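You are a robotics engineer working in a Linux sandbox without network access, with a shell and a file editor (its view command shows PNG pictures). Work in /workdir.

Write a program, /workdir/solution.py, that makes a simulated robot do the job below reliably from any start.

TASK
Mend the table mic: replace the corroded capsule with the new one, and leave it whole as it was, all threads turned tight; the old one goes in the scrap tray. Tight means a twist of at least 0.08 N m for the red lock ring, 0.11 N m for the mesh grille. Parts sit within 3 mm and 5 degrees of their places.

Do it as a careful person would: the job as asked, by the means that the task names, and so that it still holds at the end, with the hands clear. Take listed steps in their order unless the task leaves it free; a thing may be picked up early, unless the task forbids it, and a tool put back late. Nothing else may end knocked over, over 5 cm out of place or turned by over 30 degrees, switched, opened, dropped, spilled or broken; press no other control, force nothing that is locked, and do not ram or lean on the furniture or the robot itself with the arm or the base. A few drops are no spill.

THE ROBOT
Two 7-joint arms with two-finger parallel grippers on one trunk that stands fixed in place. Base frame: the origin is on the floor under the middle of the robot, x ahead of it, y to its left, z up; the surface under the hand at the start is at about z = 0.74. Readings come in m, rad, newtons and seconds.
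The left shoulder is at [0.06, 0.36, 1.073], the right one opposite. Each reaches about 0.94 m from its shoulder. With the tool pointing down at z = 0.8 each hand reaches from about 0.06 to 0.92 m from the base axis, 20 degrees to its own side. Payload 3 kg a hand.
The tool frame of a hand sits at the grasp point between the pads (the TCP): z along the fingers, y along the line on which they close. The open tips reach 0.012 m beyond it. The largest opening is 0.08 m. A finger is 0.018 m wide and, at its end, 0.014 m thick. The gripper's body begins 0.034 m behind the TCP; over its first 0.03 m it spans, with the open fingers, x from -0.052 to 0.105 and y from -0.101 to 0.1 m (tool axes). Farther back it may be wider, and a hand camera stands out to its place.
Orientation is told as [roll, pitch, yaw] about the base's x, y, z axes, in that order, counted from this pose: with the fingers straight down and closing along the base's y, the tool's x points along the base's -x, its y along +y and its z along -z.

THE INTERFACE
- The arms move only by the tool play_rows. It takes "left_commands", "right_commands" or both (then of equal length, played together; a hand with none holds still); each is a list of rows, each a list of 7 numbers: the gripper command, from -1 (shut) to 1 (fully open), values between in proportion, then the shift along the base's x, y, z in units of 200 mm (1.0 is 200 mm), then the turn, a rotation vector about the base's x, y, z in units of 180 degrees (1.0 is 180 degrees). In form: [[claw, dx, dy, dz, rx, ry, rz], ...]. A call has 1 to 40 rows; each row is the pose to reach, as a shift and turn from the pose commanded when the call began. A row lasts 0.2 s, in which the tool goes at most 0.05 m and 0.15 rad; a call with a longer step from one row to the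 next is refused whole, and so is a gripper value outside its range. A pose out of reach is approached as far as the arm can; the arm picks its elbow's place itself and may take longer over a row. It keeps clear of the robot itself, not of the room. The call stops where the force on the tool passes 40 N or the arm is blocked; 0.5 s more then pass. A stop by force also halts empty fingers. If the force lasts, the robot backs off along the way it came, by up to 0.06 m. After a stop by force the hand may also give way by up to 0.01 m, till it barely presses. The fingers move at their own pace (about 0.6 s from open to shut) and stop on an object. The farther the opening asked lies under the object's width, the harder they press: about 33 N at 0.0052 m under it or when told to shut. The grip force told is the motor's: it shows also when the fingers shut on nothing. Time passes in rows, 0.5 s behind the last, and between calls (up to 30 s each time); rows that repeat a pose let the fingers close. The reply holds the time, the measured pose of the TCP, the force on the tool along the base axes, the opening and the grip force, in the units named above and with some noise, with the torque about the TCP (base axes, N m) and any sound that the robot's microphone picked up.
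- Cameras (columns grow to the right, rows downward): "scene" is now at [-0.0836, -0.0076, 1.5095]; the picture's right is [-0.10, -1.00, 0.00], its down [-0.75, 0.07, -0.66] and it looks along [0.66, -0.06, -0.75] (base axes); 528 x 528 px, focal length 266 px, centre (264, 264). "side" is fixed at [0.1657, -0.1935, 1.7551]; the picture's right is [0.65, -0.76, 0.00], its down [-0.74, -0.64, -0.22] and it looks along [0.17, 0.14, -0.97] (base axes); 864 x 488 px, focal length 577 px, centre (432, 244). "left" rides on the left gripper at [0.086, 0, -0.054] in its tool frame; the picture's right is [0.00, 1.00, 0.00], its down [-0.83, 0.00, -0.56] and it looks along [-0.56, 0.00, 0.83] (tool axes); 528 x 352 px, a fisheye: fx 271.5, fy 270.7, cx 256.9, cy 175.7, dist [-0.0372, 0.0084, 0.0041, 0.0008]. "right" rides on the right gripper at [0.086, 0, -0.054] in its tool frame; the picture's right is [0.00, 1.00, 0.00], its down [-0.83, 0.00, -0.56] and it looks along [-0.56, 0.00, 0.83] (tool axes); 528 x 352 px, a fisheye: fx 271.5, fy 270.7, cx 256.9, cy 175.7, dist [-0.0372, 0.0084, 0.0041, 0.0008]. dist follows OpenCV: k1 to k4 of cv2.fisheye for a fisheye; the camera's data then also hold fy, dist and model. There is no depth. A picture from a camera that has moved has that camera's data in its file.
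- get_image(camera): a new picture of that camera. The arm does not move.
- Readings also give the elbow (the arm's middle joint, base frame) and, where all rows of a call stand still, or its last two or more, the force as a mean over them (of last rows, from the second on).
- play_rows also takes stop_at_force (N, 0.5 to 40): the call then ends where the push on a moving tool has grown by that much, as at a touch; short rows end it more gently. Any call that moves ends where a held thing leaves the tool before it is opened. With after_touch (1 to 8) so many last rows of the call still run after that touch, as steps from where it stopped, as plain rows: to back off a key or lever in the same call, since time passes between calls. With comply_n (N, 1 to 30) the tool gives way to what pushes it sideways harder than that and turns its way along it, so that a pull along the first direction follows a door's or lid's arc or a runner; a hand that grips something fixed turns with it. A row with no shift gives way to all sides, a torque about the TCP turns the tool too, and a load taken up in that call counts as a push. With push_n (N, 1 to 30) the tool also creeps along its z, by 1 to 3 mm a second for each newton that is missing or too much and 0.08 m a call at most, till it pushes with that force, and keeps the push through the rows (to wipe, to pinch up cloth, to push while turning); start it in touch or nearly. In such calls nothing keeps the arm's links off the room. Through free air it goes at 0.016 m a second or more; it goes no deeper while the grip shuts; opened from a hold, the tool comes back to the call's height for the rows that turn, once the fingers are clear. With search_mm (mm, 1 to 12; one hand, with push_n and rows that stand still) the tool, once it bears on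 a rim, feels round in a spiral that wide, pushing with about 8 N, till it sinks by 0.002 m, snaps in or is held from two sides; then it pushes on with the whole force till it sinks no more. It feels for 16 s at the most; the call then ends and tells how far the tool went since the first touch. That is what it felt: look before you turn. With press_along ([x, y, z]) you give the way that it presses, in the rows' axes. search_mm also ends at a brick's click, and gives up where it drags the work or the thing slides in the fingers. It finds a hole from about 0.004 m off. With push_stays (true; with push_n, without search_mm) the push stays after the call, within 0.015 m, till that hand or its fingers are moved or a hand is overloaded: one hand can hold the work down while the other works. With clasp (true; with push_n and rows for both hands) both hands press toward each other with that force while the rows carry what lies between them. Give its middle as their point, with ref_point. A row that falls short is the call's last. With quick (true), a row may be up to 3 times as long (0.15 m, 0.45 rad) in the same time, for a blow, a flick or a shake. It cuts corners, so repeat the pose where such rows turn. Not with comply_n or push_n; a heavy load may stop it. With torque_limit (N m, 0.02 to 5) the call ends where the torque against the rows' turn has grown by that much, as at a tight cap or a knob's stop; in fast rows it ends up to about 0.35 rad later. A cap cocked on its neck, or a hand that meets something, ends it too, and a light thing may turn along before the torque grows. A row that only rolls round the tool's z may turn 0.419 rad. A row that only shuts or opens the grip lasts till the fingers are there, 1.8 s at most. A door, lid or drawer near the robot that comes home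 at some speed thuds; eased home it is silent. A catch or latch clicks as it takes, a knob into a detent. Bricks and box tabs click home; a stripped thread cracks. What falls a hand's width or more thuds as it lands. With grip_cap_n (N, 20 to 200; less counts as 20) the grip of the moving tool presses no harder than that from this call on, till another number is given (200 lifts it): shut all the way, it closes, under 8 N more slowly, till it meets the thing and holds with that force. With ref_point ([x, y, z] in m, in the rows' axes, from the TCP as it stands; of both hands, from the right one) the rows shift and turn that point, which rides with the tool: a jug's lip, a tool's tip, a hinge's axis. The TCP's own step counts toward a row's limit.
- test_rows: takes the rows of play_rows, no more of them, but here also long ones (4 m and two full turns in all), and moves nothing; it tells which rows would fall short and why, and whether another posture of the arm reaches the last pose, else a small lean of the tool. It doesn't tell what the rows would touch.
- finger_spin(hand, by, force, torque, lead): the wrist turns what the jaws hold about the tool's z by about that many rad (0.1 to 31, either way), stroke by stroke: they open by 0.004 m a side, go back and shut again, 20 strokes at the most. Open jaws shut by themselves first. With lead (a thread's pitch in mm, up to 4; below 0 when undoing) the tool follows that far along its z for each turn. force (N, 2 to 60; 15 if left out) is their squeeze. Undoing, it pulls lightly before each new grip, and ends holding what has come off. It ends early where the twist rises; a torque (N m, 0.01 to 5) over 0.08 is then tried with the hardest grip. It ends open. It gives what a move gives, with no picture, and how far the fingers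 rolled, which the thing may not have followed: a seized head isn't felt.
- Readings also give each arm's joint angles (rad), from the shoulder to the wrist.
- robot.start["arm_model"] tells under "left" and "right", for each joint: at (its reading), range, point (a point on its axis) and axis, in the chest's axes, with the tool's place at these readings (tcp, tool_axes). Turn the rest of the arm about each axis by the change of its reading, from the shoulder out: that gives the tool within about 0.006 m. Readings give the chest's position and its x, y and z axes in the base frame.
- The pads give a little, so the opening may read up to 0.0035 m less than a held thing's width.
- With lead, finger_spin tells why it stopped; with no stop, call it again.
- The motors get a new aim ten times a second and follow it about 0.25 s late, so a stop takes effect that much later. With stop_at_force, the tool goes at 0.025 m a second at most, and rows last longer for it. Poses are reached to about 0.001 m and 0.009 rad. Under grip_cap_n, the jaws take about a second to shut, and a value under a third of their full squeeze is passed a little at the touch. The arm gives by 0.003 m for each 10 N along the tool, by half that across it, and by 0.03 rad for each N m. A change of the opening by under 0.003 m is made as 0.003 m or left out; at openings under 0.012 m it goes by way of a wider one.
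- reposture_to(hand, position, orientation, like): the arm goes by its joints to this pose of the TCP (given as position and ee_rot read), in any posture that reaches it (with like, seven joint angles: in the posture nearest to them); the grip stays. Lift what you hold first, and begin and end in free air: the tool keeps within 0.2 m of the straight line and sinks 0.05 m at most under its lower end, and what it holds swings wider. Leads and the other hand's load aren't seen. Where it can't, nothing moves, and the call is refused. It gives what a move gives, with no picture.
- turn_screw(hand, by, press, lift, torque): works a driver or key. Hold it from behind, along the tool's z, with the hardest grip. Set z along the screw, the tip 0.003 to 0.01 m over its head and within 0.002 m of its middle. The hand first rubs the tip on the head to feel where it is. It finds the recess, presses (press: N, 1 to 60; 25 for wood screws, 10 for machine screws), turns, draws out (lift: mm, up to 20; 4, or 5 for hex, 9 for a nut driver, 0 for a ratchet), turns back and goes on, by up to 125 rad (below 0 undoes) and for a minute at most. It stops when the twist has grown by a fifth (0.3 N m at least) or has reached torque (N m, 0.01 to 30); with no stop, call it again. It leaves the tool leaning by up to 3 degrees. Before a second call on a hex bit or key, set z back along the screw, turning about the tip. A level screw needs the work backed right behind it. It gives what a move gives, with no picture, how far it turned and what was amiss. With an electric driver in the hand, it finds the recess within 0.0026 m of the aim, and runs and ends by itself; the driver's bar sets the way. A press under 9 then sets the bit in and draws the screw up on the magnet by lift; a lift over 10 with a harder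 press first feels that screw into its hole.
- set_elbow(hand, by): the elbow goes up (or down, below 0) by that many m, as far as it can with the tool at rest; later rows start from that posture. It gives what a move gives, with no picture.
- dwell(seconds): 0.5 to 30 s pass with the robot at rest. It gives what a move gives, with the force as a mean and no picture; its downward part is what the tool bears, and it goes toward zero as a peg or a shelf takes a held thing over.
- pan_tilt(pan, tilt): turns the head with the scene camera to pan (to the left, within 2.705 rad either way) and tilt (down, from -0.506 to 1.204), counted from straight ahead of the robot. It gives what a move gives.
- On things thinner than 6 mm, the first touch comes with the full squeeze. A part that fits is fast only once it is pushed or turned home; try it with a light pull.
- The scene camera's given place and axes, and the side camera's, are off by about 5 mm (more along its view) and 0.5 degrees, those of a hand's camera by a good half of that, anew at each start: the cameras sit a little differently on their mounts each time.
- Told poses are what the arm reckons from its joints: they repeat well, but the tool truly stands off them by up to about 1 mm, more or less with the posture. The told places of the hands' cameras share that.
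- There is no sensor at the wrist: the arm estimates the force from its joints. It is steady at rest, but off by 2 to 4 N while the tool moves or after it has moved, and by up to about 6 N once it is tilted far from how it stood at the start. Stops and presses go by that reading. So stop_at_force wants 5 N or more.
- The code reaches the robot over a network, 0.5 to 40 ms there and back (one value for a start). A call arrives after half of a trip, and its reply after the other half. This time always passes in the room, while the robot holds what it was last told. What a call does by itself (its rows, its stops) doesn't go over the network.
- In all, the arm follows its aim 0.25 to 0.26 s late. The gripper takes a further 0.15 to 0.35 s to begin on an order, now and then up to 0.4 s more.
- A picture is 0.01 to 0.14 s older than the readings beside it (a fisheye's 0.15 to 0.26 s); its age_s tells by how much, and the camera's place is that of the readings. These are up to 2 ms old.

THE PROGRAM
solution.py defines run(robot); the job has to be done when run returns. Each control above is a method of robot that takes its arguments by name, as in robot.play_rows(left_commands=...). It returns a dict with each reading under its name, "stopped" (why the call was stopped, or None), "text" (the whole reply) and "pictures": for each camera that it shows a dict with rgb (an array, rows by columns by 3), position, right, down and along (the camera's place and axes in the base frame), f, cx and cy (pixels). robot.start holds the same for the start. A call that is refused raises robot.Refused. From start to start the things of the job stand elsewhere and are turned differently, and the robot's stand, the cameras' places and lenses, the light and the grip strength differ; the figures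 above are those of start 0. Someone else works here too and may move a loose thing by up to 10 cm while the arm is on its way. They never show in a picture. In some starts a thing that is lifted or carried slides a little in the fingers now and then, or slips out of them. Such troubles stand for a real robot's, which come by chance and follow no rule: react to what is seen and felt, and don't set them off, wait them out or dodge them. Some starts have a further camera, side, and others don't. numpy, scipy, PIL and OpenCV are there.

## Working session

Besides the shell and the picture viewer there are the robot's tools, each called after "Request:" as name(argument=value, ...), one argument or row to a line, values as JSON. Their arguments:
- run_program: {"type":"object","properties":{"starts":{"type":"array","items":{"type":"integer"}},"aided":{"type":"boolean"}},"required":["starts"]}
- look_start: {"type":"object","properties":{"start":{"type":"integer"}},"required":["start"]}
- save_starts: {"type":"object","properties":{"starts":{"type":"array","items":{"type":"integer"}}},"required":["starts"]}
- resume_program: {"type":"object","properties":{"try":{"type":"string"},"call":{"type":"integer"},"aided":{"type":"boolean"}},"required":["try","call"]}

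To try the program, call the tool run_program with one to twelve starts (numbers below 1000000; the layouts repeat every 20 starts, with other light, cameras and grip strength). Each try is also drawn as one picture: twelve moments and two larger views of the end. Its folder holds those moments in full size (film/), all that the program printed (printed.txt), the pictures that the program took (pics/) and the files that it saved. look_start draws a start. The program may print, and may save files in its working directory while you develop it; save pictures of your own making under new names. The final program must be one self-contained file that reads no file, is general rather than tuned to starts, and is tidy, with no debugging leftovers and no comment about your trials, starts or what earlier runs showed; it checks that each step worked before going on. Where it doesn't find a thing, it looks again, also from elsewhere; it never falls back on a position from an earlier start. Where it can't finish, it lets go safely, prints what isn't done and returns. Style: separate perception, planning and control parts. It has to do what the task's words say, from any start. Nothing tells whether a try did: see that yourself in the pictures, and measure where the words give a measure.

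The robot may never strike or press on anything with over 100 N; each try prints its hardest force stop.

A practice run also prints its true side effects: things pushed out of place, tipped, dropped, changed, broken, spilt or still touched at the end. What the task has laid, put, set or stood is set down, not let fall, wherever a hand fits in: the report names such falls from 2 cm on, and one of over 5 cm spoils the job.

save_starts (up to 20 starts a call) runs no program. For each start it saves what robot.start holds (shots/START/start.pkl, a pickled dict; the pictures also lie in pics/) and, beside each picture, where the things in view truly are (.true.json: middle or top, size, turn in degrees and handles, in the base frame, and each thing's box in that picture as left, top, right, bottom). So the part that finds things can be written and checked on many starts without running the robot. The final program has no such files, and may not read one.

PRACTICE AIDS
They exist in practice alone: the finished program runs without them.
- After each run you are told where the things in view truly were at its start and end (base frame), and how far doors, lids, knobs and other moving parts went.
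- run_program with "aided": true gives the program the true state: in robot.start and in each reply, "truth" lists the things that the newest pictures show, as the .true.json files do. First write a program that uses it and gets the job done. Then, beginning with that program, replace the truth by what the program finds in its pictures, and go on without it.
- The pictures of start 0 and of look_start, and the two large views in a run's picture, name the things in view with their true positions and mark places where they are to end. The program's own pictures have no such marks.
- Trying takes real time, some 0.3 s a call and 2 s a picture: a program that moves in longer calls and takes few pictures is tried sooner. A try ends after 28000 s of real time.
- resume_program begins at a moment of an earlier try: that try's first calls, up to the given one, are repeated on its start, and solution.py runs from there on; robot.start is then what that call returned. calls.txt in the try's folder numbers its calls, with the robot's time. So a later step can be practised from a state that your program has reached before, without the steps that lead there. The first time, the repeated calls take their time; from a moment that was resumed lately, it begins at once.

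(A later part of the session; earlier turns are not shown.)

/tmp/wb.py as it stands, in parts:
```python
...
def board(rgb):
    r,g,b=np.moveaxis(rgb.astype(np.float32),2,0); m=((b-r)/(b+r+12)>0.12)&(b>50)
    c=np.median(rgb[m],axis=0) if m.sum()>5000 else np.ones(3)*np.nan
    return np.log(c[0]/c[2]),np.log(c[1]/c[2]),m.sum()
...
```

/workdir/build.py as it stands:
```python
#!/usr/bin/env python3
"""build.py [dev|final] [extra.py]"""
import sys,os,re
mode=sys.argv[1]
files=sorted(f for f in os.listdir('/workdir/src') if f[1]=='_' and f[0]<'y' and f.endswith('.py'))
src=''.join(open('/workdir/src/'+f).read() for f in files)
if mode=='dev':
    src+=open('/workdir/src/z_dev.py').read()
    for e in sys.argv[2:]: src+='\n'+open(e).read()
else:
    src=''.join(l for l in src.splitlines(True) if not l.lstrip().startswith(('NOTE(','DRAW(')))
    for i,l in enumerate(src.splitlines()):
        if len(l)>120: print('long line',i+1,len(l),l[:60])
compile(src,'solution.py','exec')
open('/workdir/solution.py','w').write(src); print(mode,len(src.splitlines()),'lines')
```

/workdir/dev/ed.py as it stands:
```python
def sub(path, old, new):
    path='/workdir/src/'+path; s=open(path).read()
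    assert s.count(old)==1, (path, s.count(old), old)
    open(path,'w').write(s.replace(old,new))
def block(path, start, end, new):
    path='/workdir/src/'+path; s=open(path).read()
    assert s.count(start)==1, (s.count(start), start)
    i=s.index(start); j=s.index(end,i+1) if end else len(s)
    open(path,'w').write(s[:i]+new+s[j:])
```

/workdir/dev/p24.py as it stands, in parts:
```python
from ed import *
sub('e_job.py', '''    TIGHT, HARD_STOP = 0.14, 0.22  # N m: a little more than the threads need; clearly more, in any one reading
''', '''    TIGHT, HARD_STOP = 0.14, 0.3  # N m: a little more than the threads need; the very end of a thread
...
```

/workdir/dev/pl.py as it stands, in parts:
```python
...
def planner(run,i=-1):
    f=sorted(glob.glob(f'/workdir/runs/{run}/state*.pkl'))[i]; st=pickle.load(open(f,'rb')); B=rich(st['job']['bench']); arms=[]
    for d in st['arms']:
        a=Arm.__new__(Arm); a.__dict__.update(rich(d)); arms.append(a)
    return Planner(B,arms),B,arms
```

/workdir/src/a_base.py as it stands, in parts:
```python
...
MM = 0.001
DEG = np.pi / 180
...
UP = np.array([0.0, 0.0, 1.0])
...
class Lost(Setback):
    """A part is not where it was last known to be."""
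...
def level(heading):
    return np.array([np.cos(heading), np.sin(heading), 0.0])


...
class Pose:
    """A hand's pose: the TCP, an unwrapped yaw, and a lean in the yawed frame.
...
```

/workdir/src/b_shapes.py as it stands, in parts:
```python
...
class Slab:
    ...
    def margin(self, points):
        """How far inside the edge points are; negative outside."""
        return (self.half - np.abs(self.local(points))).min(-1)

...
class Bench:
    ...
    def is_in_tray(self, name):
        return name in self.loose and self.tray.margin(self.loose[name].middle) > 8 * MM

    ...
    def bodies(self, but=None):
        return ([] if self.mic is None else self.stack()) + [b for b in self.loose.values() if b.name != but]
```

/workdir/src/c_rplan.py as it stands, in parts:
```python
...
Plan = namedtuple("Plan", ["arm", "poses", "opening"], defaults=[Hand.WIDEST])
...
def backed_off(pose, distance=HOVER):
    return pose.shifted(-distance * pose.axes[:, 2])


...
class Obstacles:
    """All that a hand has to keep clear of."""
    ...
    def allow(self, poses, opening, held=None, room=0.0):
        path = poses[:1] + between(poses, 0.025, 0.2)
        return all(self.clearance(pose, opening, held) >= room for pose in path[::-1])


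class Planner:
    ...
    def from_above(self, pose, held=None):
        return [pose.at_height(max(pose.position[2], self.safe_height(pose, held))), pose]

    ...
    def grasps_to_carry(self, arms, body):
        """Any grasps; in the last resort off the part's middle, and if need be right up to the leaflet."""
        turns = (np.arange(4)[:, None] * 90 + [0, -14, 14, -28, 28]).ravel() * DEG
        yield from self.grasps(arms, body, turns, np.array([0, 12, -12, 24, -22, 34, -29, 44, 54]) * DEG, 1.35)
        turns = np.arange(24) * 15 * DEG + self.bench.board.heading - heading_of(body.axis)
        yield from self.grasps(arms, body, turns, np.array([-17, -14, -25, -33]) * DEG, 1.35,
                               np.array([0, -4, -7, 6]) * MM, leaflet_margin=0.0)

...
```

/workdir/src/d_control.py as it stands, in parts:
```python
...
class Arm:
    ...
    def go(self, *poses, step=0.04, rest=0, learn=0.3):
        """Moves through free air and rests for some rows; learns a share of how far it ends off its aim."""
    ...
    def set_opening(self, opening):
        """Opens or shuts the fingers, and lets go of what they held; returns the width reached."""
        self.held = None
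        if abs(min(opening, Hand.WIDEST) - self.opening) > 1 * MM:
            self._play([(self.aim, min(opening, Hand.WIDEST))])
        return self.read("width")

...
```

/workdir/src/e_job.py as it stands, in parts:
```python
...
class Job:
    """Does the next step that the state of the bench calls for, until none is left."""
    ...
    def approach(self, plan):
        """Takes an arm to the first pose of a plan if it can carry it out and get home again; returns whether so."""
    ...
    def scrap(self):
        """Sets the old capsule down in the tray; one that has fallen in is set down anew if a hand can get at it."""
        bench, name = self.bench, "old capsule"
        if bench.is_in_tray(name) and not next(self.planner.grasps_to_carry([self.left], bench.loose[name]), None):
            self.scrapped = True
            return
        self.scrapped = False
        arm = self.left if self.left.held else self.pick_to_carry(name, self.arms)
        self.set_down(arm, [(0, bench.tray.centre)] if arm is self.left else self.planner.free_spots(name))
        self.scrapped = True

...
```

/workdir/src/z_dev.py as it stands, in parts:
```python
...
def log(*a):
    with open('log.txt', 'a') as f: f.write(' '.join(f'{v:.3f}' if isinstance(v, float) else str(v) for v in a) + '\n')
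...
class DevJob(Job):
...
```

```bash
cd /workdir/dev; cat > p28.py <<'E'
from ed import *
sub('e_job.py','''        if bench.is_in_tray(name) and not next(self.planner.grasps_to_carry([self.left], bench.loose[name]), None):
''','''        misses = sum(bench.tray.margin(pose.position) > 0 for pose in self.planner.missed_grasps)
        if bench.is_in_tray(name) and (misses > 2 or not any(self.planner.grasps_to_carry([self.left], bench.loose[name]))):
''')
E
cat > p28.py <<'E'
from ed import *
sub('e_job.py','''        if bench.is_in_tray(name) and not next(self.planner.grasps_to_carry([self.left], bench.loose[name]), None):
            self.scrapped = True
            return
''','''        if bench.is_in_tray(name):
            misses = sum(bench.tray.margin(pose.position) > 0 for pose in self.planner.missed_grasps)
            if misses > 2 or not next(self.planner.grasps_to_carry([self.left], bench.loose[name]), None):
                self.scrapped = True
                return
''')
E
python3 p28.py
cat > inject2.py <<'E'
DevJob.MOST_SETBACKS = 16
INJ = dict(rng=None, todo=None)
def _drop(job, arm):
    if INJ['rng'] is None:
        INJ['rng'] = rng = np.random.default_rng(int(job.robot.start['pictures']['scene']['rgb'].sum()))
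        a, b = rng.permutation(['new capsule', 'ring', 'foam', 'old capsule'])[:2]
        INJ['todo'] = {a: 'gap', b: 'foot'}
    rng, bench, name = INJ['rng'], job.bench, arm.held.name
    kind = INJ['todo'].pop(name, None)
    if not kind: return
    for _ in range(8):
        if kind == 'gap':
            pose = Pose(bench.board.centre + [0.178, rng.uniform(-0.16, -0.03) if arm is job.right else rng.uniform(-0.14, 0.02), 0.045], rng.uniform(-0.15, 0.15), -17 * DEG)
        else:
            yaw = rng.uniform(-1.5, 0) * arm.sign
            pose = Pose(bench.mic - 0.056 * level(yaw) + UP * 0.045, yaw, -33 * DEG)
        ob = Obstacles(bench, bench.bodies(), leaflet_margin=0.003)
        if ob.allow([*job.planner.from_above(backed_off(pose), arm.held), pose], 0.05, room=-0.004) and job.approach(Plan(arm, [backed_off(pose), pose])):
            arm.go(pose, step=0.015); log('INJECT', name, kind, pose.position)
            lost = Lost(arm.load, f'the {name} slipped out of the fingers')
            arm.set_opening(arm.held_width + 10 * MM)
            raise lost
    log('INJECT failed', name, kind)
_set_down0, _fetch0 = Job.set_down, Job.fetch
def _set_down(self, arm, *a, **k):
    _drop(self, arm); return _set_down0(self, arm, *a, **k)
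def _fetch(self, name):
    arm = _fetch0(self, name); _drop(self, arm); return arm
Job.set_down, Job.fetch = _set_down, _fetch
E
cd ..; python3 build.py dev dev/inject2.py
```

```text
dev 2253 lines
```

Request:
run_program(
  starts=[3000,3001,3002,3003,3004,3005,3006,3007,3008,3009],
  aided=true,
)

```text
start 3000: the program ran to its end; ended at 1806 s after 1124 calls; force stops 0; side effects: none; picture: runs/044_start3000/film.png
truly, at the start (base frame, m): new capsule middle [0.346, -0.232, 0.76], turned 147.0 degrees; mesh grille middle [0.32, -0.145, 0.868], turned -90.0 degrees; scrap tray top [0.475, 0.185, 0.753], turned -90.0 degrees; microphone leaflet middle [0.675, -0.025, 0.873], turned -90.0 degrees; table mic middle [0.32, -0.145, 0.8], turned -90.0 degrees; scrap tray middle [0.475, 0.185, 0.76], turned -90.0 degrees
truly, at the end (base frame, m): yellow foam liner middle [0.386, 0.166, 0.764], turned -89.0 degrees; new capsule middle [0.345, -0.234, 0.76], turned -163.0 degrees; red lock ring middle [0.283, -0.106, 0.764], turned -100.0 degrees; mesh grille middle [0.44, 0.011, 0.783], turned -24.0 degrees; corroded capsule middle [0.321, -0.146, 0.86], turned -88.0 degrees; scrap tray top [0.475, 0.185, 0.753], turned -90.0 degrees; teal band t-shirt middle [0.627, 0.569, 0.776], its own corners (two of the hem, then the upper outer ends) [[0.623, 0.648, 0.745], [0.631, 0.576, 0.745], [0.529, 0.52, 0.745], [0.704, 0.624, 0.745]], the middle of its top edge [0.604, 0.485, 0.749], 21% lying open; shirt basket middle [0.618, 0.572, 0.785], turned 180.0 degrees; cooler cool button middle [0.648, -0.7, 0.76], slid to -0.0 (shut 0.0, open 0.001); cooler speed button middle [0.618, -0.731, 0.76], slid to -0.0 (shut 0.0, open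 0.001); cooler swing button middle [0.677, -0.669, 0.76], slid to -0.0 (shut 0.0, open 0.001)
truly, parts that move: cooler swing button slides from 0 (shut) to 1 (open) mm: -0 at the start, -0 to -0 on the way, -0 at the end; cooler cool button slides from 0 (shut) to 1 (open) mm: -0 at the start, -0 to -0 on the way, -0 at the end; cooler speed button slides from 0 (shut) to 1 (open) mm: -0 at the start, -0 to -0 on the way, -0 at the end; cooler power button slides from 0 (shut) to 1 (open) mm: -0 at the start, -0 to -0 on the way, -0 at the end
Setback: the ring slipped out of the fingers
Setback: the ring is not to be found
Setback: the ring is not to be found
Setback: the ring is not to be found
Setback: the ring is not to be found
Setback: the ring is not to be found
Setback: the ring is not to be found
Setback: the ring is not to be found
Not done: the old capsule is not in the tray; the new capsule has not been fitted; the ring has not been fitted; the foam has not been fitted; the grille has not been fitted.

start 3001: the program ran to its end; ended at 903 s after 536 calls; force stops 0; side effects: none; picture: runs/044_start3001/film.png
truly, at the start (base frame, m): new capsule middle [0.601, -0.247, 0.751], turned -68.0 degrees; mesh grille middle [0.42, -0.045, 0.868], turned -90.0 degrees; scrap tray top [0.575, 0.285, 0.753], turned -90.0 degrees; blue project board middle [0.48, 0.075, 0.75], turned -90.0 degrees; scrap tray middle [0.575, 0.285, 0.76], turned -90.0 degrees; table mic middle [0.42, -0.045, 0.8], turned -90.0 degrees; microphone leaflet middle [0.775, 0.075, 0.873], turned -90.0 degrees
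truly, at the end (base frame, m): new capsule middle [0.418, -0.04, 0.86], turned 28.0 degrees; mesh grille middle [0.418, -0.04, 0.868], turned 90.0 degrees; corroded capsule middle [0.574, 0.282, 0.771], turned -85.0 degrees; scrap tray top [0.575, 0.285, 0.753], turned -90.0 degrees; scrap tray middle [0.575, 0.285, 0.76], turned -90.0 degrees
truly, parts that move: cooler swing button slides from 0 (shut) to 1 (open) mm: -0 at the start, -0 to -0 on the way, -0 at the end; cooler cool button slides from 0 (shut) to 1 (open) mm: -0 at the start, -0 to -0 on the way, -0 at the end; cooler speed button slides from 0 (shut) to 1 (open) mm: -0 at the start, -0 to -0 on the way, -0 at the end; seventh cooler louvre turns from 0 (shut) to 35 (open) degrees: 0 at the start, 0 to 0 on the way, 0 at the end; sixth cooler louvre turns from 0 (shut) to 35 (open) degrees: 0 at the start, 0 to 0 on the way, 0 at the end; cooler power button slides from 0 (shut) to 1 (open) mm: -0 at the start, -0 to -0 on the way, -0 at the end; fifth cooler louvre turns from 0 (shut) to 35 (open) degrees: 0 at the start, 0 to 0 on the way, 0 at the end; fourth cooler louvre turns from 0 (shut) to 35 (open) degrees: 0 at the start, 0 to 0 on the way, 0 at the end
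Setback: the foam slipped out of the fingers
Setback: the new capsule slipped out of the fingers
Setback: the new capsule is no longer as it was
Setback: the new capsule is no longer as it was
Setback: the new capsule had to be moved for a better grip
The ring is tight at 0.48 N m.
Setback: the foam had to be moved for a better grip
The grille is tight at 0.46 N m.
The mic is mended.

start 3002: the program ran to its end; ended at 2208 s after 1460 calls; force stops 1, the hardest at 40 N; side effects: none; picture: runs/044_start3002/film.png
truly, at the start (base frame, m): new capsule middle [0.414, -0.297, 0.76], turned 146.0 degrees; mesh grille middle [0.32, -0.145, 0.868], turned -90.0 degrees; scrap tray top [0.475, 0.185, 0.753], turned -90.0 degrees; microphone leaflet middle [0.675, -0.025, 0.873], turned -90.0 degrees; scrap tray middle [0.475, 0.185, 0.76], turned -90.0 degrees; blue project board middle [0.38, -0.025, 0.75], turned -90.0 degrees; cooler swing button middle [0.677, -0.669, 0.76], slid to -0.0 (shut 0.0, open 0.001); cooler cool button middle [0.648, -0.7, 0.76], slid to -0.0 (shut 0.0, open 0.001); cooler speed button middle [0.618, -0.731, 0.76], slid to -0.0 (shut 0.0, open 0.001); cooler power button middle [0.589, -0.763, 0.76], slid to -0.0 (shut 0.0, open 0.001); table mic middle [0.32, -0.145, 0.8], turned -90.0 degrees
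truly, at the end (base frame, m): new capsule middle [0.323, -0.146, 0.86], turned -58.0 degrees; mesh grille middle [0.323, -0.146, 0.868], turned -30.0 degrees; corroded capsule middle [0.475, 0.186, 0.764], turned 25.0 degrees; scrap tray top [0.476, 0.185, 0.753], turned -90.0 degrees; teal band t-shirt middle [0.627, 0.569, 0.776], its own corners (two of the hem, then the upper outer ends) [[0.623, 0.648, 0.745], [0.631, 0.576, 0.745], [0.529, 0.52, 0.745], [0.704, 0.624, 0.745]], the middle of its top edge [0.604, 0.485, 0.749], 21% lying open; shirt basket middle [0.618, 0.572, 0.785], turned 180.0 degrees; cooler cool button middle [0.648, -0.7, 0.76], slid to -0.0 (shut 0.0, open 0.001); cooler speed button middle [0.618, -0.731, 0.76], slid to -0.0 (shut 0.0, open 0.001); cooler swing button middle [0.677, -0.669, 0.76], slid to -0.0 (shut 0.0, open 0.001); cooler power button middle [0.589, -0.763, 0.76], slid to -0.0 (shut 0.0, open 0.001)
truly, parts that move: cooler swing button slides from 0 (shut) to 1 (open) mm: -0 at the start, -0 to -0 on the way, -0 at the end; cooler cool button slides from 0 (shut) to 1 (open) mm: -0 at the start, -0 to -0 on the way, -0 at the end; cooler speed button slides from 0 (shut) to 1 (open) mm: -0 at the start, -0 to -0 on the way, -0 at the end; cooler power button slides from 0 (shut) to 1 (open) mm: -0 at the start, -0 to -0 on the way, -0 at the end; seventh cooler louvre turns from 0 (shut) to 35 (open) degrees: 0 at the start, 0 to 0 on the way, 0 at the end
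Setback: the foam slipped out of the fingers
Setback: the old capsule slipped out of the fingers
Setback: the old capsule slipped out of the fingers
Setback: the old capsule slipped out of the fingers
Setback: the old capsule slipped out of the fingers
Setback: the old capsule slipped out of the fingers
Setback: the new capsule had to be moved for a better grip
The ring is tight at 0.33 N m.
Setback: the foam is no longer as it was
Setback: the foam is no longer as it was
Setback: the foam is no longer as it was
Setback: the foam had to be moved for a better grip
Setback: the left hand was stopped in row 5 (right hand): the force on the tool passed its limit at 40 N (the readings are from after the stop) (hand on the other arm); the commanded pose is now the measured one
Setback: the foam slipped out of the fingers
The grille is tight at 0.38 N m.
The mic is mended.

start 3003: the program ran to its end; ended at 937 s after 578 calls; force stops 0; side effects: none; picture: runs/044_start3003/film.png
truly, at the start (base frame, m): new capsule middle [0.433, -0.1, 0.76], turned -59.0 degrees; mesh grille middle [0.32, 0.005, 0.868], turned -90.0 degrees; scrap tray top [0.475, 0.335, 0.753], turned -90.0 degrees; microphone leaflet middle [0.675, 0.125, 0.873], turned -90.0 degrees; scrap tray middle [0.475, 0.335, 0.76], turned -90.0 degrees; table mic middle [0.32, 0.005, 0.8], turned -90.0 degrees
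truly, at the end (base frame, m): new capsule middle [0.321, 0.006, 0.86], turned -5.0 degrees; mesh grille middle [0.321, 0.006, 0.868], turned -39.0 degrees; corroded capsule middle [0.477, 0.334, 0.771], turned -89.0 degrees; scrap tray top [0.475, 0.335, 0.753], turned -90.0 degrees; scrap tray middle [0.475, 0.335, 0.76], turned -90.0 degrees; cooler power button middle [0.589, -0.613, 0.76], slid to -0.0 (shut 0.0, open 0.001); cooler speed button middle [0.618, -0.582, 0.76], slid to -0.0 (shut 0.0, open 0.001); cooler cool button middle [0.648, -0.55, 0.76], slid to -0.0 (shut 0.0, open 0.001); cooler swing button middle [0.677, -0.519, 0.76], slid to -0.0 (shut 0.0, open 0.001); teal band t-shirt middle [0.628, 0.719, 0.776], its own corners (two of the hem, then the upper outer ends) [[0.623, 0.798, 0.745], [0.631, 0.726, 0.745], [0.529, 0.669, 0.745], [0.704, 0.773, 0.745]], the middle of its top edge [0.605, 0.635, 0.749], 21% lying open; shirt basket middle [0.618, 0.722, 0.785], turned 180.0 degrees
truly, parts that move: cooler power button slides from 0 (shut) to 1 (open) mm: -0 at the start, -0 to -0 on the way, -0 at the end; cooler speed button slides from 0 (shut) to 1 (open) mm: -0 at the start, -0 to -0 on the way, -0 at the end; cooler cool button slides from 0 (shut) to 1 (open) mm: -0 at the start, -0 to -0 on the way, -0 at the end; cooler swing button slides from 0 (shut) to 1 (open) mm: -0 at the start, -0 to -0 on the way, -0 at the end; seventh cooler louvre turns from 0 (shut) to 35 (open) degrees: 0 at the start, 0 to 0 on the way, 0 at the end; sixth cooler louvre turns from 0 (shut) to 35 (open) degrees: 0 at the start, 0 to 0 on the way, 0 at the end; fifth cooler louvre turns from 0 (shut) to 35 (open) degrees: 0 at the start, 0 to 0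 on the way, 0 at the end
Setback: the ring slipped out of the fingers
Setback: the new capsule slipped out of the fingers
Setback: the new capsule slipped out of the fingers
Setback: the new capsule slipped out of the fingers
Setback: the new capsule had to be moved for a better grip
The ring is tight at 0.55 N m.
The grille is tight at 0.45 N m.
The mic is mended.

start 3004: the program ran to its end; ended at 731 s after 428 calls; force stops 0; side effects: none; picture: runs/044_start3004/film.png
truly, at the start (base frame, m): new capsule middle [0.605, -0.251, 0.76], turned -135.0 degrees; mesh grille middle [0.47, -0.145, 0.868], turned -90.0 degrees; scrap tray top [0.625, 0.185, 0.753], turned -90.0 degrees; table mic middle [0.47, -0.145, 0.8], turned -90.0 degrees; scrap tray middle [0.625, 0.185, 0.76], turned -90.0 degrees; blue project board middle [0.53, -0.025, 0.75], turned -90.0 degrees; microphone leaflet middle [0.825, -0.025, 0.873], turned -90.0 degrees
truly, at the end (base frame, m): yellow foam liner middle [0.527, 0.218, 0.764], turned -89.0 degrees; new capsule middle [0.47, -0.145, 0.86], turned 130.0 degrees; red lock ring middle [0.415, -0.129, 0.763], turned -81.0 degrees; mesh grille middle [0.555, 0.013, 0.783], turned -37.0 degrees; corroded capsule middle [0.623, 0.186, 0.771], turned -90.0 degrees; scrap tray top [0.625, 0.185, 0.753], turned -90.0 degrees
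Setback: the ring slipped out of the fingers
Setback: the new capsule slipped out of the fingers
Setback: the new capsule had to be moved for a better grip
Setback: the ring is no longer as it was
Setback: the ring is no longer as it was
Setback: the ring is no longer as it was
Setback: the ring is no longer as it was
Setback: the ring is no longer as it was
Setback: the ring is no longer as it was
Setback: the ring is no longer as it was
Not done: the ring has not been fitted; the foam has not been fitted; the grille has not been fitted.

start 3005: the program ran to its end; ended at 1778 s after 1086 calls; force stops 0; side effects: none; picture: runs/044_start3005/film.png
truly, at the start (base frame, m): new capsule middle [0.483, -0.285, 0.76], turned 126.0 degrees; mesh grille middle [0.42, -0.145, 0.868], turned -90.0 degrees; scrap tray top [0.575, 0.185, 0.753], turned -90.0 degrees; scrap tray middle [0.575, 0.185, 0.76], turned -90.0 degrees; microphone leaflet middle [0.775, -0.025, 0.873], turned -90.0 degrees; blue project board middle [0.48, -0.025, 0.75], turned -90.0 degrees; table mic middle [0.42, -0.145, 0.8], turned -90.0 degrees
truly, at the end (base frame, m): yellow foam liner middle [0.479, 0.22, 0.764], turned -87.0 degrees; new capsule middle [0.484, -0.284, 0.76], turned 76.0 degrees; red lock ring middle [0.399, 0.118, 0.756], turned -30.0 degrees; mesh grille middle [0.532, 0.016, 0.783], turned -32.0 degrees; corroded capsule middle [0.646, -0.133, 0.754], turned -88.0 degrees; scrap tray top [0.575, 0.185, 0.753], turned -90.0 degrees; teal band t-shirt middle [0.727, 0.569, 0.776], its own corners (two of the hem, then the upper outer ends) [[0.723, 0.648, 0.745], [0.731, 0.576, 0.745], [0.629, 0.52, 0.745], [0.804, 0.624, 0.745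]], the middle of its top edge [0.704, 0.485, 0.749], 21% lying open; shirt basket middle [0.718, 0.572, 0.785], turned 180.0 degrees
truly, parts that move: cooler swing button slides from 0 (shut) to 1 (open) mm: -0 at the start, -0 to -0 on the way, -0 at the end; cooler cool button slides from 0 (shut) to 1 (open) mm: -0 at the start, -0 to -0 on the way, -0 at the end; cooler speed button slides from 0 (shut) to 1 (open) mm: -0 at the start, -0 to -0 on the way, -0 at the end
Setback: the old capsule slipped out of the fingers
Setback: the old capsule is not to be found
Setback: the old capsule is not to be found
Setback: the old capsule is not to be found
Setback: the old capsule is not to be found
Setback: the old capsule is not to be found
Setback: the old capsule is not to be found
Setback: the old capsule is not to be found
Not done: the old capsule is not in the tray; the new capsule has not been fitted; the ring has not been fitted; the foam has not been fitted; the grille has not been fitted.

start 3006: the program ran to its end; ended at 531 s after 295 calls; force stops 0; side effects: none; picture: runs/044_start3006/film.png
truly, at the start (base frame, m): new capsule middle [0.659, -0.284, 0.76], turned -43.0 degrees; mesh grille middle [0.52, -0.195, 0.868], turned -90.0 degrees; scrap tray top [0.675, 0.135, 0.753], turned -90.0 degrees; blue project board middle [0.58, -0.075, 0.75], turned -90.0 degrees; table mic middle [0.52, -0.195, 0.8], turned -90.0 degrees
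truly, at the end (base frame, m): yellow foam liner middle [0.554, 0.166, 0.764], turned -92.0 degrees; new capsule middle [0.658, -0.286, 0.76], turned -93.0 degrees; red lock ring middle [0.474, 0.09, 0.756], turned -38.0 degrees; mesh grille middle [0.608, -0.038, 0.783], turned -36.0 degrees; corroded capsule middle [0.485, -0.141, 0.762], turned -147.0 degrees; scrap tray top [0.675, 0.135, 0.753], turned -90.0 degrees
Setback: the old capsule slipped out of the fingers
Setback: the old capsule is no longer as it was
Setback: the old capsule is no longer as it was
Setback: the old capsule is no longer as it was
Setback: the old capsule is no longer as it was
Setback: the old capsule is no longer as it was
Setback: the old capsule is no longer as it was
Setback: the old capsule is no longer as it was
Not done: the old capsule is not in the tray; the new capsule has not been fitted; the ring has not been fitted; the foam has not been fitted; the grille has not been fitted.

start 3007: the program ran to its end; ended at 559 s after 312 calls; force stops 0; side effects: none; picture: runs/044_start3007/film.png
truly, at the start (base frame, m): new capsule middle [0.465, -0.277, 0.76], turned 168.0 degrees; mesh grille middle [0.32, -0.195, 0.868], turned -90.0 degrees; scrap tray top [0.475, 0.135, 0.753], turned -90.0 degrees; microphone leaflet middle [0.675, -0.075, 0.873], turned -90.0 degrees; table mic middle [0.32, -0.195, 0.8], turned -90.0 degrees; scrap tray middle [0.475, 0.135, 0.76], turned -90.0 degrees; blue project board middle [0.38, -0.075, 0.75], turned -90.0 degrees
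truly, at the end (base frame, m): yellow foam liner middle [0.284, -0.123, 0.765], turned -116.0 degrees; new capsule middle [0.32, -0.194, 0.86], turned 37.0 degrees; red lock ring middle [0.567, -0.195, 0.754], turned -52.0 degrees; mesh grille middle [0.429, -0.037, 0.783], turned -51.0 degrees; corroded capsule middle [0.47, 0.138, 0.771], turned -89.0 degrees; scrap tray top [0.475, 0.135, 0.753], turned -90.0 degrees; teal band t-shirt middle [0.627, 0.519, 0.776], its own corners (two of the hem, then the upper outer ends) [[0.623, 0.598, 0.745], [0.631, 0.526, 0.745], [0.529, 0.47, 0.745], [0.704, 0.574, 0.745]], the middle of its top edge [0.604, 0.435, 0.749], 21% lying open; shirt basket middle [0.618, 0.522, 0.785], turned 180.0 degrees
Setback: the foam slipped out of the fingers
Setback: the ring slipped out of the fingers
Setback: the ring is no longer as it was
Setback: the ring is no longer as it was
Setback: the ring is no longer as it was
Setback: the ring is no longer as it was
Setback: the ring is no longer as it was
Setback: the ring is no longer as it was
Setback: the ring is no longer as it was
Not done: the ring has not been fitted; the foam has not been fitted; the grille has not been fitted.

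start 3008: the program ran to its end; ended at 773 s after 455 calls; force stops 0; side effects: none; picture: runs/044_start3008/film.png
truly, at the start (base frame, m): new capsule middle [0.465, -0.192, 0.76], turned 116.0 degrees; mesh grille middle [0.32, -0.095, 0.868], turned -90.0 degrees; scrap tray top [0.475, 0.235, 0.753], turned -90.0 degrees; blue project board middle [0.38, 0.025, 0.75], turned -90.0 degrees; table mic middle [0.32, -0.095, 0.8], turned -90.0 degrees; microphone leaflet middle [0.675, 0.025, 0.873], turned -90.0 degrees; scrap tray middle [0.475, 0.235, 0.76], turned -90.0 degrees; cooler swing button middle [0.677, -0.619, 0.76], slid to -0.0 (shut 0.0, open 0.001); cooler cool button middle [0.648, -0.65, 0.76], slid to -0.0 (shut 0.0, open 0.001)
truly, at the end (base frame, m): yellow foam liner middle [0.376, 0.194, 0.764], turned -89.0 degrees; new capsule middle [0.32, -0.095, 0.86], turned -36.0 degrees; red lock ring middle [0.569, -0.058, 0.755], turned -63.0 degrees; mesh grille middle [0.377, 0.04, 0.783], turned -13.0 degrees; corroded capsule middle [0.47, 0.243, 0.764], turned 148.0 degrees; scrap tray top [0.475, 0.235, 0.753], turned -90.0 degrees; teal band t-shirt middle [0.627, 0.619, 0.776], its own corners (two of the hem, then the upper outer ends) [[0.623, 0.698, 0.745], [0.631, 0.626, 0.745], [0.529, 0.57, 0.745], [0.704, 0.674, 0.745]], the middle of its top edge [0.604, 0.535, 0.749], 21% lying open; shirt basket middle [0.618, 0.622, 0.785], turned 180.0 degrees; cooler speed button middle [0.618, -0.681, 0.76], slid to -0.0 (shut 0.0, open 0.001); cooler power button middle [0.589, -0.713, 0.76], slid to -0.0 (shut 0.0, open 0.001); cooler cool button middle [0.648, -0.65, 0.76], slid to -0.0 (shut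 0.0, open 0.001); cooler swing button middle [0.677, -0.619, 0.76], slid to -0.0 (shut 0.0, open 0.001); scrap tray middle [0.475, 0.235, 0.76], turned -90.0 degrees
truly, parts that move: cooler swing button slides from 0 (shut) to 1 (open) mm: -0 at the start, -0 to -0 on the way, -0 at the end; cooler cool button slides from 0 (shut) to 1 (open) mm: -0 at the start, -0 to -0 on the way, -0 at the end; cooler speed button slides from 0 (shut) to 1 (open) mm: -0 at the start, -0 to -0 on the way, -0 at the end; cooler power button slides from 0 (shut) to 1 (open) mm: -0 at the start, -0 to -0 on the way, -0 at the end
Setback: the grille slipped out of the fingers
Setback: the ring slipped out of the fingers
Setback: the old capsule slipped out of the fingers
Setback: the new capsule had to be moved for a better grip
Setback: the grille had to be moved out of the way
Setback: the ring is no longer as it was
Setback: the ring is no longer as it was
Setback: the ring is no longer as it was
Setback: the ring is no longer as it was
Setback: the ring is no longer as it was
Setback: the ring is no longer as it was
Setback: the ring is no longer as it was
Not done: the ring has not been fitted; the foam has not been fitted; the grille has not been fitted.

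start 3009: the program ran to its end; ended at 2491 s after 1561 calls; force stops 0; side effects: none; picture: runs/044_start3009/film.png
truly, at the start (base frame, m): new capsule middle [0.618, -0.199, 0.76], turned -32.0 degrees; mesh grille middle [0.47, -0.045, 0.868], turned -90.0 degrees; scrap tray top [0.625, 0.285, 0.753], turned -90.0 degrees; scrap tray middle [0.625, 0.285, 0.76], turned -90.0 degrees; table mic middle [0.47, -0.045, 0.8], turned -90.0 degrees; blue project board middle [0.53, 0.075, 0.75], turned -90.0 degrees; microphone leaflet middle [0.825, 0.075, 0.873], turned -90.0 degrees
truly, at the end (base frame, m): yellow foam liner middle [0.711, -0.061, 0.76], turned -83.0 degrees; new capsule middle [0.617, -0.201, 0.76], turned -81.0 degrees; red lock ring middle [0.47, -0.045, 0.852], turned -90.0 degrees; mesh grille middle [0.588, 0.086, 0.783], turned -41.0 degrees; corroded capsule middle [0.47, -0.045, 0.86], turned -90.0 degrees; scrap tray top [0.625, 0.285, 0.753], turned -90.0 degrees
truly, parts that move: cooler cool button slides from 0 (shut) to 1 (open) mm: -0 at the start, -0 to -0 on the way, -0 at the end; cooler swing button slides from 0 (shut) to 1 (open) mm: -0 at the start, -0 to -0 on the way, -0 at the end; cooler speed button slides from 0 (shut) to 1 (open) mm: -0 at the start, -0 to -0 on the way, -0 at the end
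Setback: the foam slipped out of the fingers
Setback: the foam is not to be found
Setback: the foam is not to be found
Setback: the foam is not to be found
Setback: the foam is not to be found
Setback: the foam is not to be found
Setback: the foam is not to be found
Setback: the foam is not to be found
Not done: the old capsule is not in the tray; the new capsule has not been fitted; the ring has not been fitted; the foam has not been fitted; the grille has not been fitted.
```

```bash
cd /workdir; sed -n 75,192p src/c_percept.py
```

```text
class View:
    """A picture with its camera's place, and the hands that may stand in the way."""

    def __init__(self, picture, hands=(), error=np.zeros(6), photo=None):
        self.picture, self.hands, self.error = picture, hands, error
        self.photo = photo or Photo(picture["rgb"])
        told = Rotation.from_matrix(np.array([picture[k] for k in ("right", "down", "along")]).T).as_matrix()
        self.eye = picture["position"] + told @ error[:3]
        self.axes = told @ rotation(error[3:])
        self.focal = np.array([picture["f"], picture.get("fy", picture["f"])])
        self.centre = np.array([picture["cx"], picture["cy"]])
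        self.height_doubt = 0.5 * MM if error.any() else 5 * MM

    def corrected(self, by):
        return View(self.picture, self.hands, self.error + by, self.photo)

    def _image_radius(self, angle):
        if self.picture.get("model") != "fisheye":
            return np.tan(np.minimum(angle, 1.5))
        return angle * np.polyval([*self.picture["dist"][::-1], 1], angle ** 2)

    def project(self, points):
        local = (points - self.eye) @ self.axes
        off_axis = np.hypot(local[..., 0], local[..., 1]) + 1e-12
        scale = self._image_radius(np.arctan2(off_axis, local[..., 2])) / off_axis
        return self.centre + self.focal * local[..., :2] * scale[..., None]

    def on_plane(self, pixels, z):
        """Where the rays of pixels meet the level plane at height z."""
        flat = (pixels - self.centre) / self.focal
        angles = np.linspace(0, 1.45, 400)
        angle = np.interp(np.linalg.norm(flat, axis=-1, keepdims=True), self._image_radius(angles), angles)
        rays = np.concatenate([unit(flat) * np.sin(angle), np.cos(angle)], -1) @ self.axes.T
        return self.eye + rays * (z - self.eye[2]) / np.minimum(rays[..., 2:], -1e-3)

    def pixel_size(self, point):
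        return np.linalg.norm(point - self.eye) / self.focal[0]

    def shows(self, points, bodies=()):
        pixels = self.project(points)
        seen = ((pixels > 4) & (pixels < self.photo.size - 5)).all(-1)
        for blocker in (*self.hands, *bodies):
            seen[seen] = ~blocker.hides(points[seen], self.eye)
        return seen

    def outline(self, body, bodies, spacing=3.0):
        """The visible outline of a body: its points, and its normals in the picture."""
        points, tangents = body.outline(self.eye, spacing * self.pixel_size(body.middle))
        seen = self.shows(points, bodies)
        points, tangents = points[seen], tangents[seen]
        along = unit(self.project(points + 1e-5 * tangents) - self.project(points))
        return points, along[:, ::-1] * [1, -1]

    def spill(self, body, colour):
        """How much of a colour there is just outside a body's silhouette."""
        hull = cv2.convexHull(np.round(self.project(body.cloud())).astype(np.int32))
        outside = cv2.fillConvexPoly(np.ones(self.photo.size[::-1], np.uint8), hull, 0)
        band = np.abs(cv2.distanceTransform(outside, cv2.DIST_L2, 3) - 3.5) < 1.5
        return self.photo.colours[colour][band].sum() / (band.sum() + 1)

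    def likeness(self, bodies, shifts, others=()):
        """How well the bodies, moved together by each of the shifts, explain edges and colours."""
        edges, colours = [], []
        for body in bodies:
            points, normals = self.outline(body, [*bodies, *others], 4.0)
            if len(points):
                edges.append(self.photo.edge_strength(self.project(points + shifts[:, None]), normals))
            points, names = body.skin(self.eye, max(5 * self.pixel_size(body.middle), body.shape.radius / 5))
            seen = self.shows(points, [*bodies, *others])
            for name in set(names[seen]):
                pixels = self.project(points[seen & (names == name)] + shifts[:, None])
                colours.append(sample(self.photo.colours[name], pixels))
        if not colours or sum(e.shape[1] for e in edges) < 12:
            return np.zeros(len(shifts))
        return np.hstack(edges).mean(1) * (0.25 + 0.75 * np.hstack(colours).mean(1))


def fit(scene, sigma, reaches=(3, 2, 1.5, 1.5)):
    """Adjusts parameters, 0 +- sigma at first, till the outlines of a scene lie on its pictures' edges.

    scene(x) lists (view, bodies to fit, other bodies in the way).
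    Returns x and the share of the outlines that found an edge.
    """
    sigma = np.asarray(sigma, float)
    x = np.zeros(len(sigma))
    for reach in reaches:
        marks, weights = [], []
        for i, (view, bodies, others) in enumerate(scene(x)):
            for j, body in enumerate(bodies):
                points, normals = view.outline(body, [*bodies, *others])
                if len(points):
                    pixels = view.project(points)
                    offsets, weight = view.photo.nearest_edges(pixels, normals, reach)
                    marks.append((i, j, body.axis, points - body.base, normals, (pixels * normals).sum(1) + offsets))
                    weights.append(weight)
        if not marks:
            return x, 0.0

        def misfit(x):
            moved, gaps = scene(x), []
            for i, j, axis, points, normals, edge in marks:
                view, body = moved[i][0], moved[i][1][j]
                pixels = view.project(body.base + points @ swing(axis, body.axis).T)
                gaps.append((pixels * normals).sum(1) - edge)
            return np.concatenate(gaps)

        gaps, weights = misfit(x), np.concatenate(weights)
        slopes = np.stack([(misfit(x + d) - gaps) / 1e-6 for d in 1e-6 * np.eye(len(x))], 1)
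        change = np.zeros(len(x))
        for _ in range(6):
            trust = weights / (1 + ((gaps + slopes @ change) / (0.35 * reach)) ** 2) ** 2
            change = -np.linalg.solve(slopes.T @ (slopes * trust[:, None]) + np.diag(sigma ** -2),
                                      slopes.T @ (trust * gaps) + x / sigma ** 2)
        x = x + change
    return x, np.mean((weights > 0.2) & (np.abs(gaps + slopes @ change) < 0.8))
```

```bash
cd /workdir; sed -n 1,33p src/c_qfind.py; echo ...; sed -n 66,215p src/c_qfind.py
```

```text
def square(reach, step):
    """Level shifts on a square grid."""
    ticks = step * np.arange(-round(reach / step), round(reach / step) + 1)
    return np.array([(x, y, 0.0) for x in ticks for y in ticks])


def top_view(view, colour, centre, reach, cell):
    """A colour map laid onto the level plane through centre; returns it and its cells' places."""
    ticks = np.arange(-reach, reach, cell)
    places = centre + np.stack([*np.meshgrid(ticks, ticks), np.zeros((len(ticks),) * 2)], -1)
    pixels = view.project(places)
    inside = ((pixels > 0) & (pixels < view.photo.size - 1)).all(-1)
    return sample(view.photo.colours[colour], pixels) * inside, places


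def patches(mask, smallest):
    """The connected patches of a mask, largest first, as masks."""
    _, labels, stats, _ = cv2.connectedComponentsWithStats(mask.astype(np.uint8))
    areas = stats[1:, cv2.CC_STAT_AREA]
    return [labels == i + 1 for i in np.argsort(-areas)[:8] if areas[i] >= smallest]


def find_slabs(view, colour, centre, reach, cell):
    """The rectangles that coloured patches cover on a level plane, largest first."""
    share, places = top_view(view, colour, centre, reach, cell)
    mask = cv2.morphologyEx((share > 0.5).astype(np.uint8), cv2.MORPH_OPEN, np.ones((3, 3)))
    for patch in patches(mask, (0.04 / cell) ** 2):
        (x, y), size, angle = cv2.minAreaRect(places[patch][:, :2].astype(np.float32))
        heading = angle * DEG + (size[0] > size[1]) * np.pi / 2
        if patch.sum() * cell ** 2 > 0.55 * size[0] * size[1]:
            yield Slab([x, y, centre[2]], (heading + np.pi / 2) % np.pi - np.pi / 2, np.sort(size) / 2)


...
    radius = np.hypot(*np.mgrid[-28:29, -28:29]) * cell
    disc, rim = (radius < 0.053) & (radius > 0.03), (radius > 0.058) & (radius < 0.07)
    merit = cv2.filter2D(dark, -1, disc / disc.sum()) * cv2.filter2D(blue, -1, rim / rim.sum())
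    merit *= bench.board.margin(places) > -0.02
    guesses = [places.reshape(-1, 3)[merit.argmax()]]
    guesses += [] if bench.mic is None else [np.r_[bench.mic[:2], bench.board.centre[2]]]
    rises = (0,) if view.error.any() else np.arange(-15, 16, 5) * MM
    guesses = [view.on_plane(view.project(guess), guess[2] + rise) for guess in guesses for rise in rises]
    mic, likeness, share = match_mic(view, bench, guesses, others, view.height_doubt)
    expected = bench.mic is not None and apart(mic, bench.mic) < 4 * MM
    in_sight = max(view.shows(body.cloud()).mean() for body in bench.stack(mic)) > 0.3
    return mic if in_sight and likeness > 0.2 and share > (0.35 if expected else 0.45) else None


def resting_axes(name):
    """The ways in which a thing can rest on a level top."""
    if name not in PARTS:
        return [UP]
    slope = PARTS[name].slope
    lying = [level(heading) * np.cos(slope) + UP * np.sin(slope) for heading in np.arange(0, TURN, 12 * DEG)]
    return [UP, -UP, *lying]


def coloured_spots(view, bench, name, colour):
    """Pixels in the middle of patches of a colour that no known thing accounts for."""
    mask = cv2.morphologyEx((view.photo.colours[colour] > 0.5).astype(np.uint8), cv2.MORPH_OPEN, np.ones((3, 3)))
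    places = view.on_plane(np.stack([columns, rows], 1), bench.board.centre[2])
    keep = bench.board.margin(places) > {"grey": 0.004, "mesh": -0.07, "olive": -0.07}.get(colour, -0.25)
    keep &= (bench.before_leaflet(places) > -0.03) & (bench.board.local(places)[:, 0] > -bench.board.half[0] - 0.07)
    if bench.tray and colour == "red":
        keep &= bench.tray.margin(view.on_plane(np.stack([columns, rows], 1), bench.tray.centre[2])) < -0.008
    keep[keep] = view.shows(places[keep], bench.bodies(but=name))
    mask[rows[~keep], columns[~keep]] = 0
    spots = []
    for patch in patches(mask, 12):
        spot = np.argwhere(patch).mean(0)[::-1]
        area = patch.sum() * view.pixel_size(view.on_plane(spot, bench.board.centre[2])) ** 2
        size = area / (2 * SHAPES[name].radius * SHAPES[name].height)
        if 0.12 < size < 5:
            spots.append((abs(np.log(size)), spot))
    return cheapest(spots)[:3]


def refine(view, body, others):
    """Fits a resting thing closely to the picture; returns it and how well it matches, 1 for a clear match."""
    turns = np.zeros((2, 3)) if body.stands else np.array([UP, np.cross(UP, body.axis)])

    def moved(x):
        return body.moved(x[:3], x[3:] @ turns)

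    x, share = fit(lambda x: [(view, [moved(x)], others)], [3 * MM, 3 * MM, view.height_doubt / 3, 0.15, 0.01])
    body, colour = moved(x), colour_of(body.name)
    match = share * view.likeness([body], np.zeros((1, 3)), others)[0] / CLEAR_MATCH[body.name]
    match *= 1 if colour == "grey" else 1 - 2 * view.spill(body, colour)
    return body, match * ramp(view.shows(body.cloud(), others).mean(), 0.4, 0.8)


def colour_of(name):
    return PARTS[name].colour if name in PARTS else "wood"


def find_thing(view, bench, name, enough=1.0):
    """A loose thing that rests on the board or the table, or None."""
    colour, known, others = colour_of(name), bench.loose.get(name), bench.bodies(but=name)
    spots = coloured_spots(view, bench, name, colour)
    spots += coloured_spots(view, bench, name, "mesh") if name == "grille" else []
    guesses = [known] if known else []
    for spot, axis in itertools.product(spots, resting_axes(name)):
        place = view.on_plane(spot, bench.board.centre[2] + 0.01)
        body = Body(name, place, axis)
        body = body.moved(UP * (bench.ground(place) - body.lowest))
        points, colours = body.skin(view.eye, body.shape.radius / 4)
        if (colours == colour).any():
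            middle = points[colours == colour].mean(0)
            guesses.append(body.moved(view.on_plane(spot, middle[2]) - middle))
    rated = []
    for body in guesses:
        shifts = square(0.45 * body.shape.radius, max(1.3 * view.pixel_size(body.middle), body.shape.radius / 18))
        near = [other for other in others if apart(other.middle, body.middle) < 0.2]
        likeness = view.likeness([body], shifts, near)
        rated.append((-likeness.max(), body.moved(shifts[likeness.argmax()])))
    chosen = [rated.pop(0)[1]] if known else []
    for rest, count in ((-1, 1), (0, 3), (1, 2)):
        chosen += [body for body in cheapest(rated) if round(body.axis[2]) == rest][:count]
    fitted = [refine(view, body, others) for body in chosen]
    merits = [match * (1.4 if known and body.rests_like(known) else 1) for body, match in fitted]
    DRAW((fitted, colour, others))
    NOTE(name, [(round(float(m), 1), b.axis.round(1).tolist()) for b, m in fitted if m > 0.5 * max(merits)])
    return fitted[np.argmax(merits)][0] if fitted and max(merits) > enough else None


def height_on_mic(view, bench, name):
    """How far over its seat a part sits that has slid squarely down onto the mic, or None if it has not."""
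    others = [body for body in bench.stack() if body.name != name]
    rises = np.arange(-2, 22, 0.5) * MM
    rated = [(view.likeness([bench.seated(name, group.mean())], np.outer(group - group.mean(), UP), others), group)
             for group in np.array_split(rises, 4)]
    likeness, rise = max((row.max(), group[row.argmax()]) for row, group in rated)
    x, share = fit(lambda x: [(view, [bench.seated(name, rise).moved(x)], others)], [0.4 * MM, 0.4 * MM, 2 * MM])
    NOTE("on mic", name, likeness, share, (rise + x[2]) * 1000, x * 1000)
    return rise + x[2] if likeness * share > 0.08 and not sticks(name, rise + x[2]) else None


def find_on_mic(view, bench, name):
    """A part that has fallen onto the mic, squarely or cocked, or None."""
    stack, seated = bench.stack(), bench.seated(name)
    sideways = np.outer(np.arange(-6, 7, 1.5) * MM, unit(np.cross(UP, seated.middle - view.eye)))
    shifts = (sideways[:, None] + np.outer(np.arange(-6, 6) * MM, UP)).reshape(-1, 3)
    tilts = [tilt for tilt in np.arange(12, 61, 12) * DEG if seated.shape.height / 2 * np.sin(tilt) < 16 * MM]
    turns = [np.zeros(3)] + [level(way) * tilt for tilt in tilts for way in np.arange(0, TURN, 0.25 / np.sin(tilt))]
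    highest, rated = bench.top() - (10 * MM if name == "grille" else 0), []
    for rise, turn in itertools.product(np.arange(4 * MM, bench.hover_place()[2] - seated.base[2], 12 * MM), turns):
        body = seated.moved(UP * rise, turn)
        likeness = view.likeness([body], shifts, stack) * (body.lowest + shifts[:, 2] < highest)
        rated.append((-likeness.max(), body.moved(shifts[likeness.argmax()])))
    fitted = []
    for guess in cheapest(rated)[:4]:
        sigma = [1.5 * MM] * 3 + [4 * DEG] * 3
        x, share = fit(lambda x, guess=guess: [(view, [guess.moved(x[:3], x[3:])], stack)], sigma)
        body = guess.moved(x[:3], x[3:])
        fitted.append((share * view.likeness([body], np.zeros((1, 3)), stack)[0] / CLEAR_MATCH[name], body))
    match, body = max(fitted, key=lambda pair: pair[0])
    NOTE("fallen on mic", name, match, (body.middle - seated.middle) * 1000, np.degrees(angle_between(body.axis, UP)))
    DRAW(body)
    return body if match > (1.6 if name == "grille" else 1) else None


def mic_is_lifted(view, bench, lift, held):
    """Whether the mic's foot has come up along with the hand."""
    rises = np.arange(-1 * MM, lift + 2 * MM, 1 * MM)
    shifts = np.vstack([square(1.5 * MM, 0.75 * MM) + UP * rise for rise in rises])
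    likeness = view.likeness([Body("mic", bench.mic)], shifts, [held])
    NOTE("lifted", likeness.max(), shifts[likeness.argmax()] * 1000)
    return shifts[likeness.argmax(), 2] > lift / 2


def calibrate(views, mics, bench):
    """From views of the mic, finds how a hand camera sits off its told place, and where the mic is.

    Pictures tell little of height, so the board's is kept unless they clearly gainsay it.
    Returns None if the views do not agree.
    """
    system = np.vstack([np.hstack([np.eye(3), -view.axes]) for view in views])
    first = np.linalg.lstsq(system, np.concatenate(mics), rcond=None)[0]
    mic, error = first[:3], np.r_[first[3:], 0, 0, 0]
    wobble = [0.15 * MM if abs(view.hands[0].pose.angles[1]) < 5 * DEG else 0.4 * MM for view in views]

    def scene(x):
        return [(view.corrected(error + x[:6] + np.r_[own, 0, 0, 0]), bench.stack(mic + x[6:9]), ())
```

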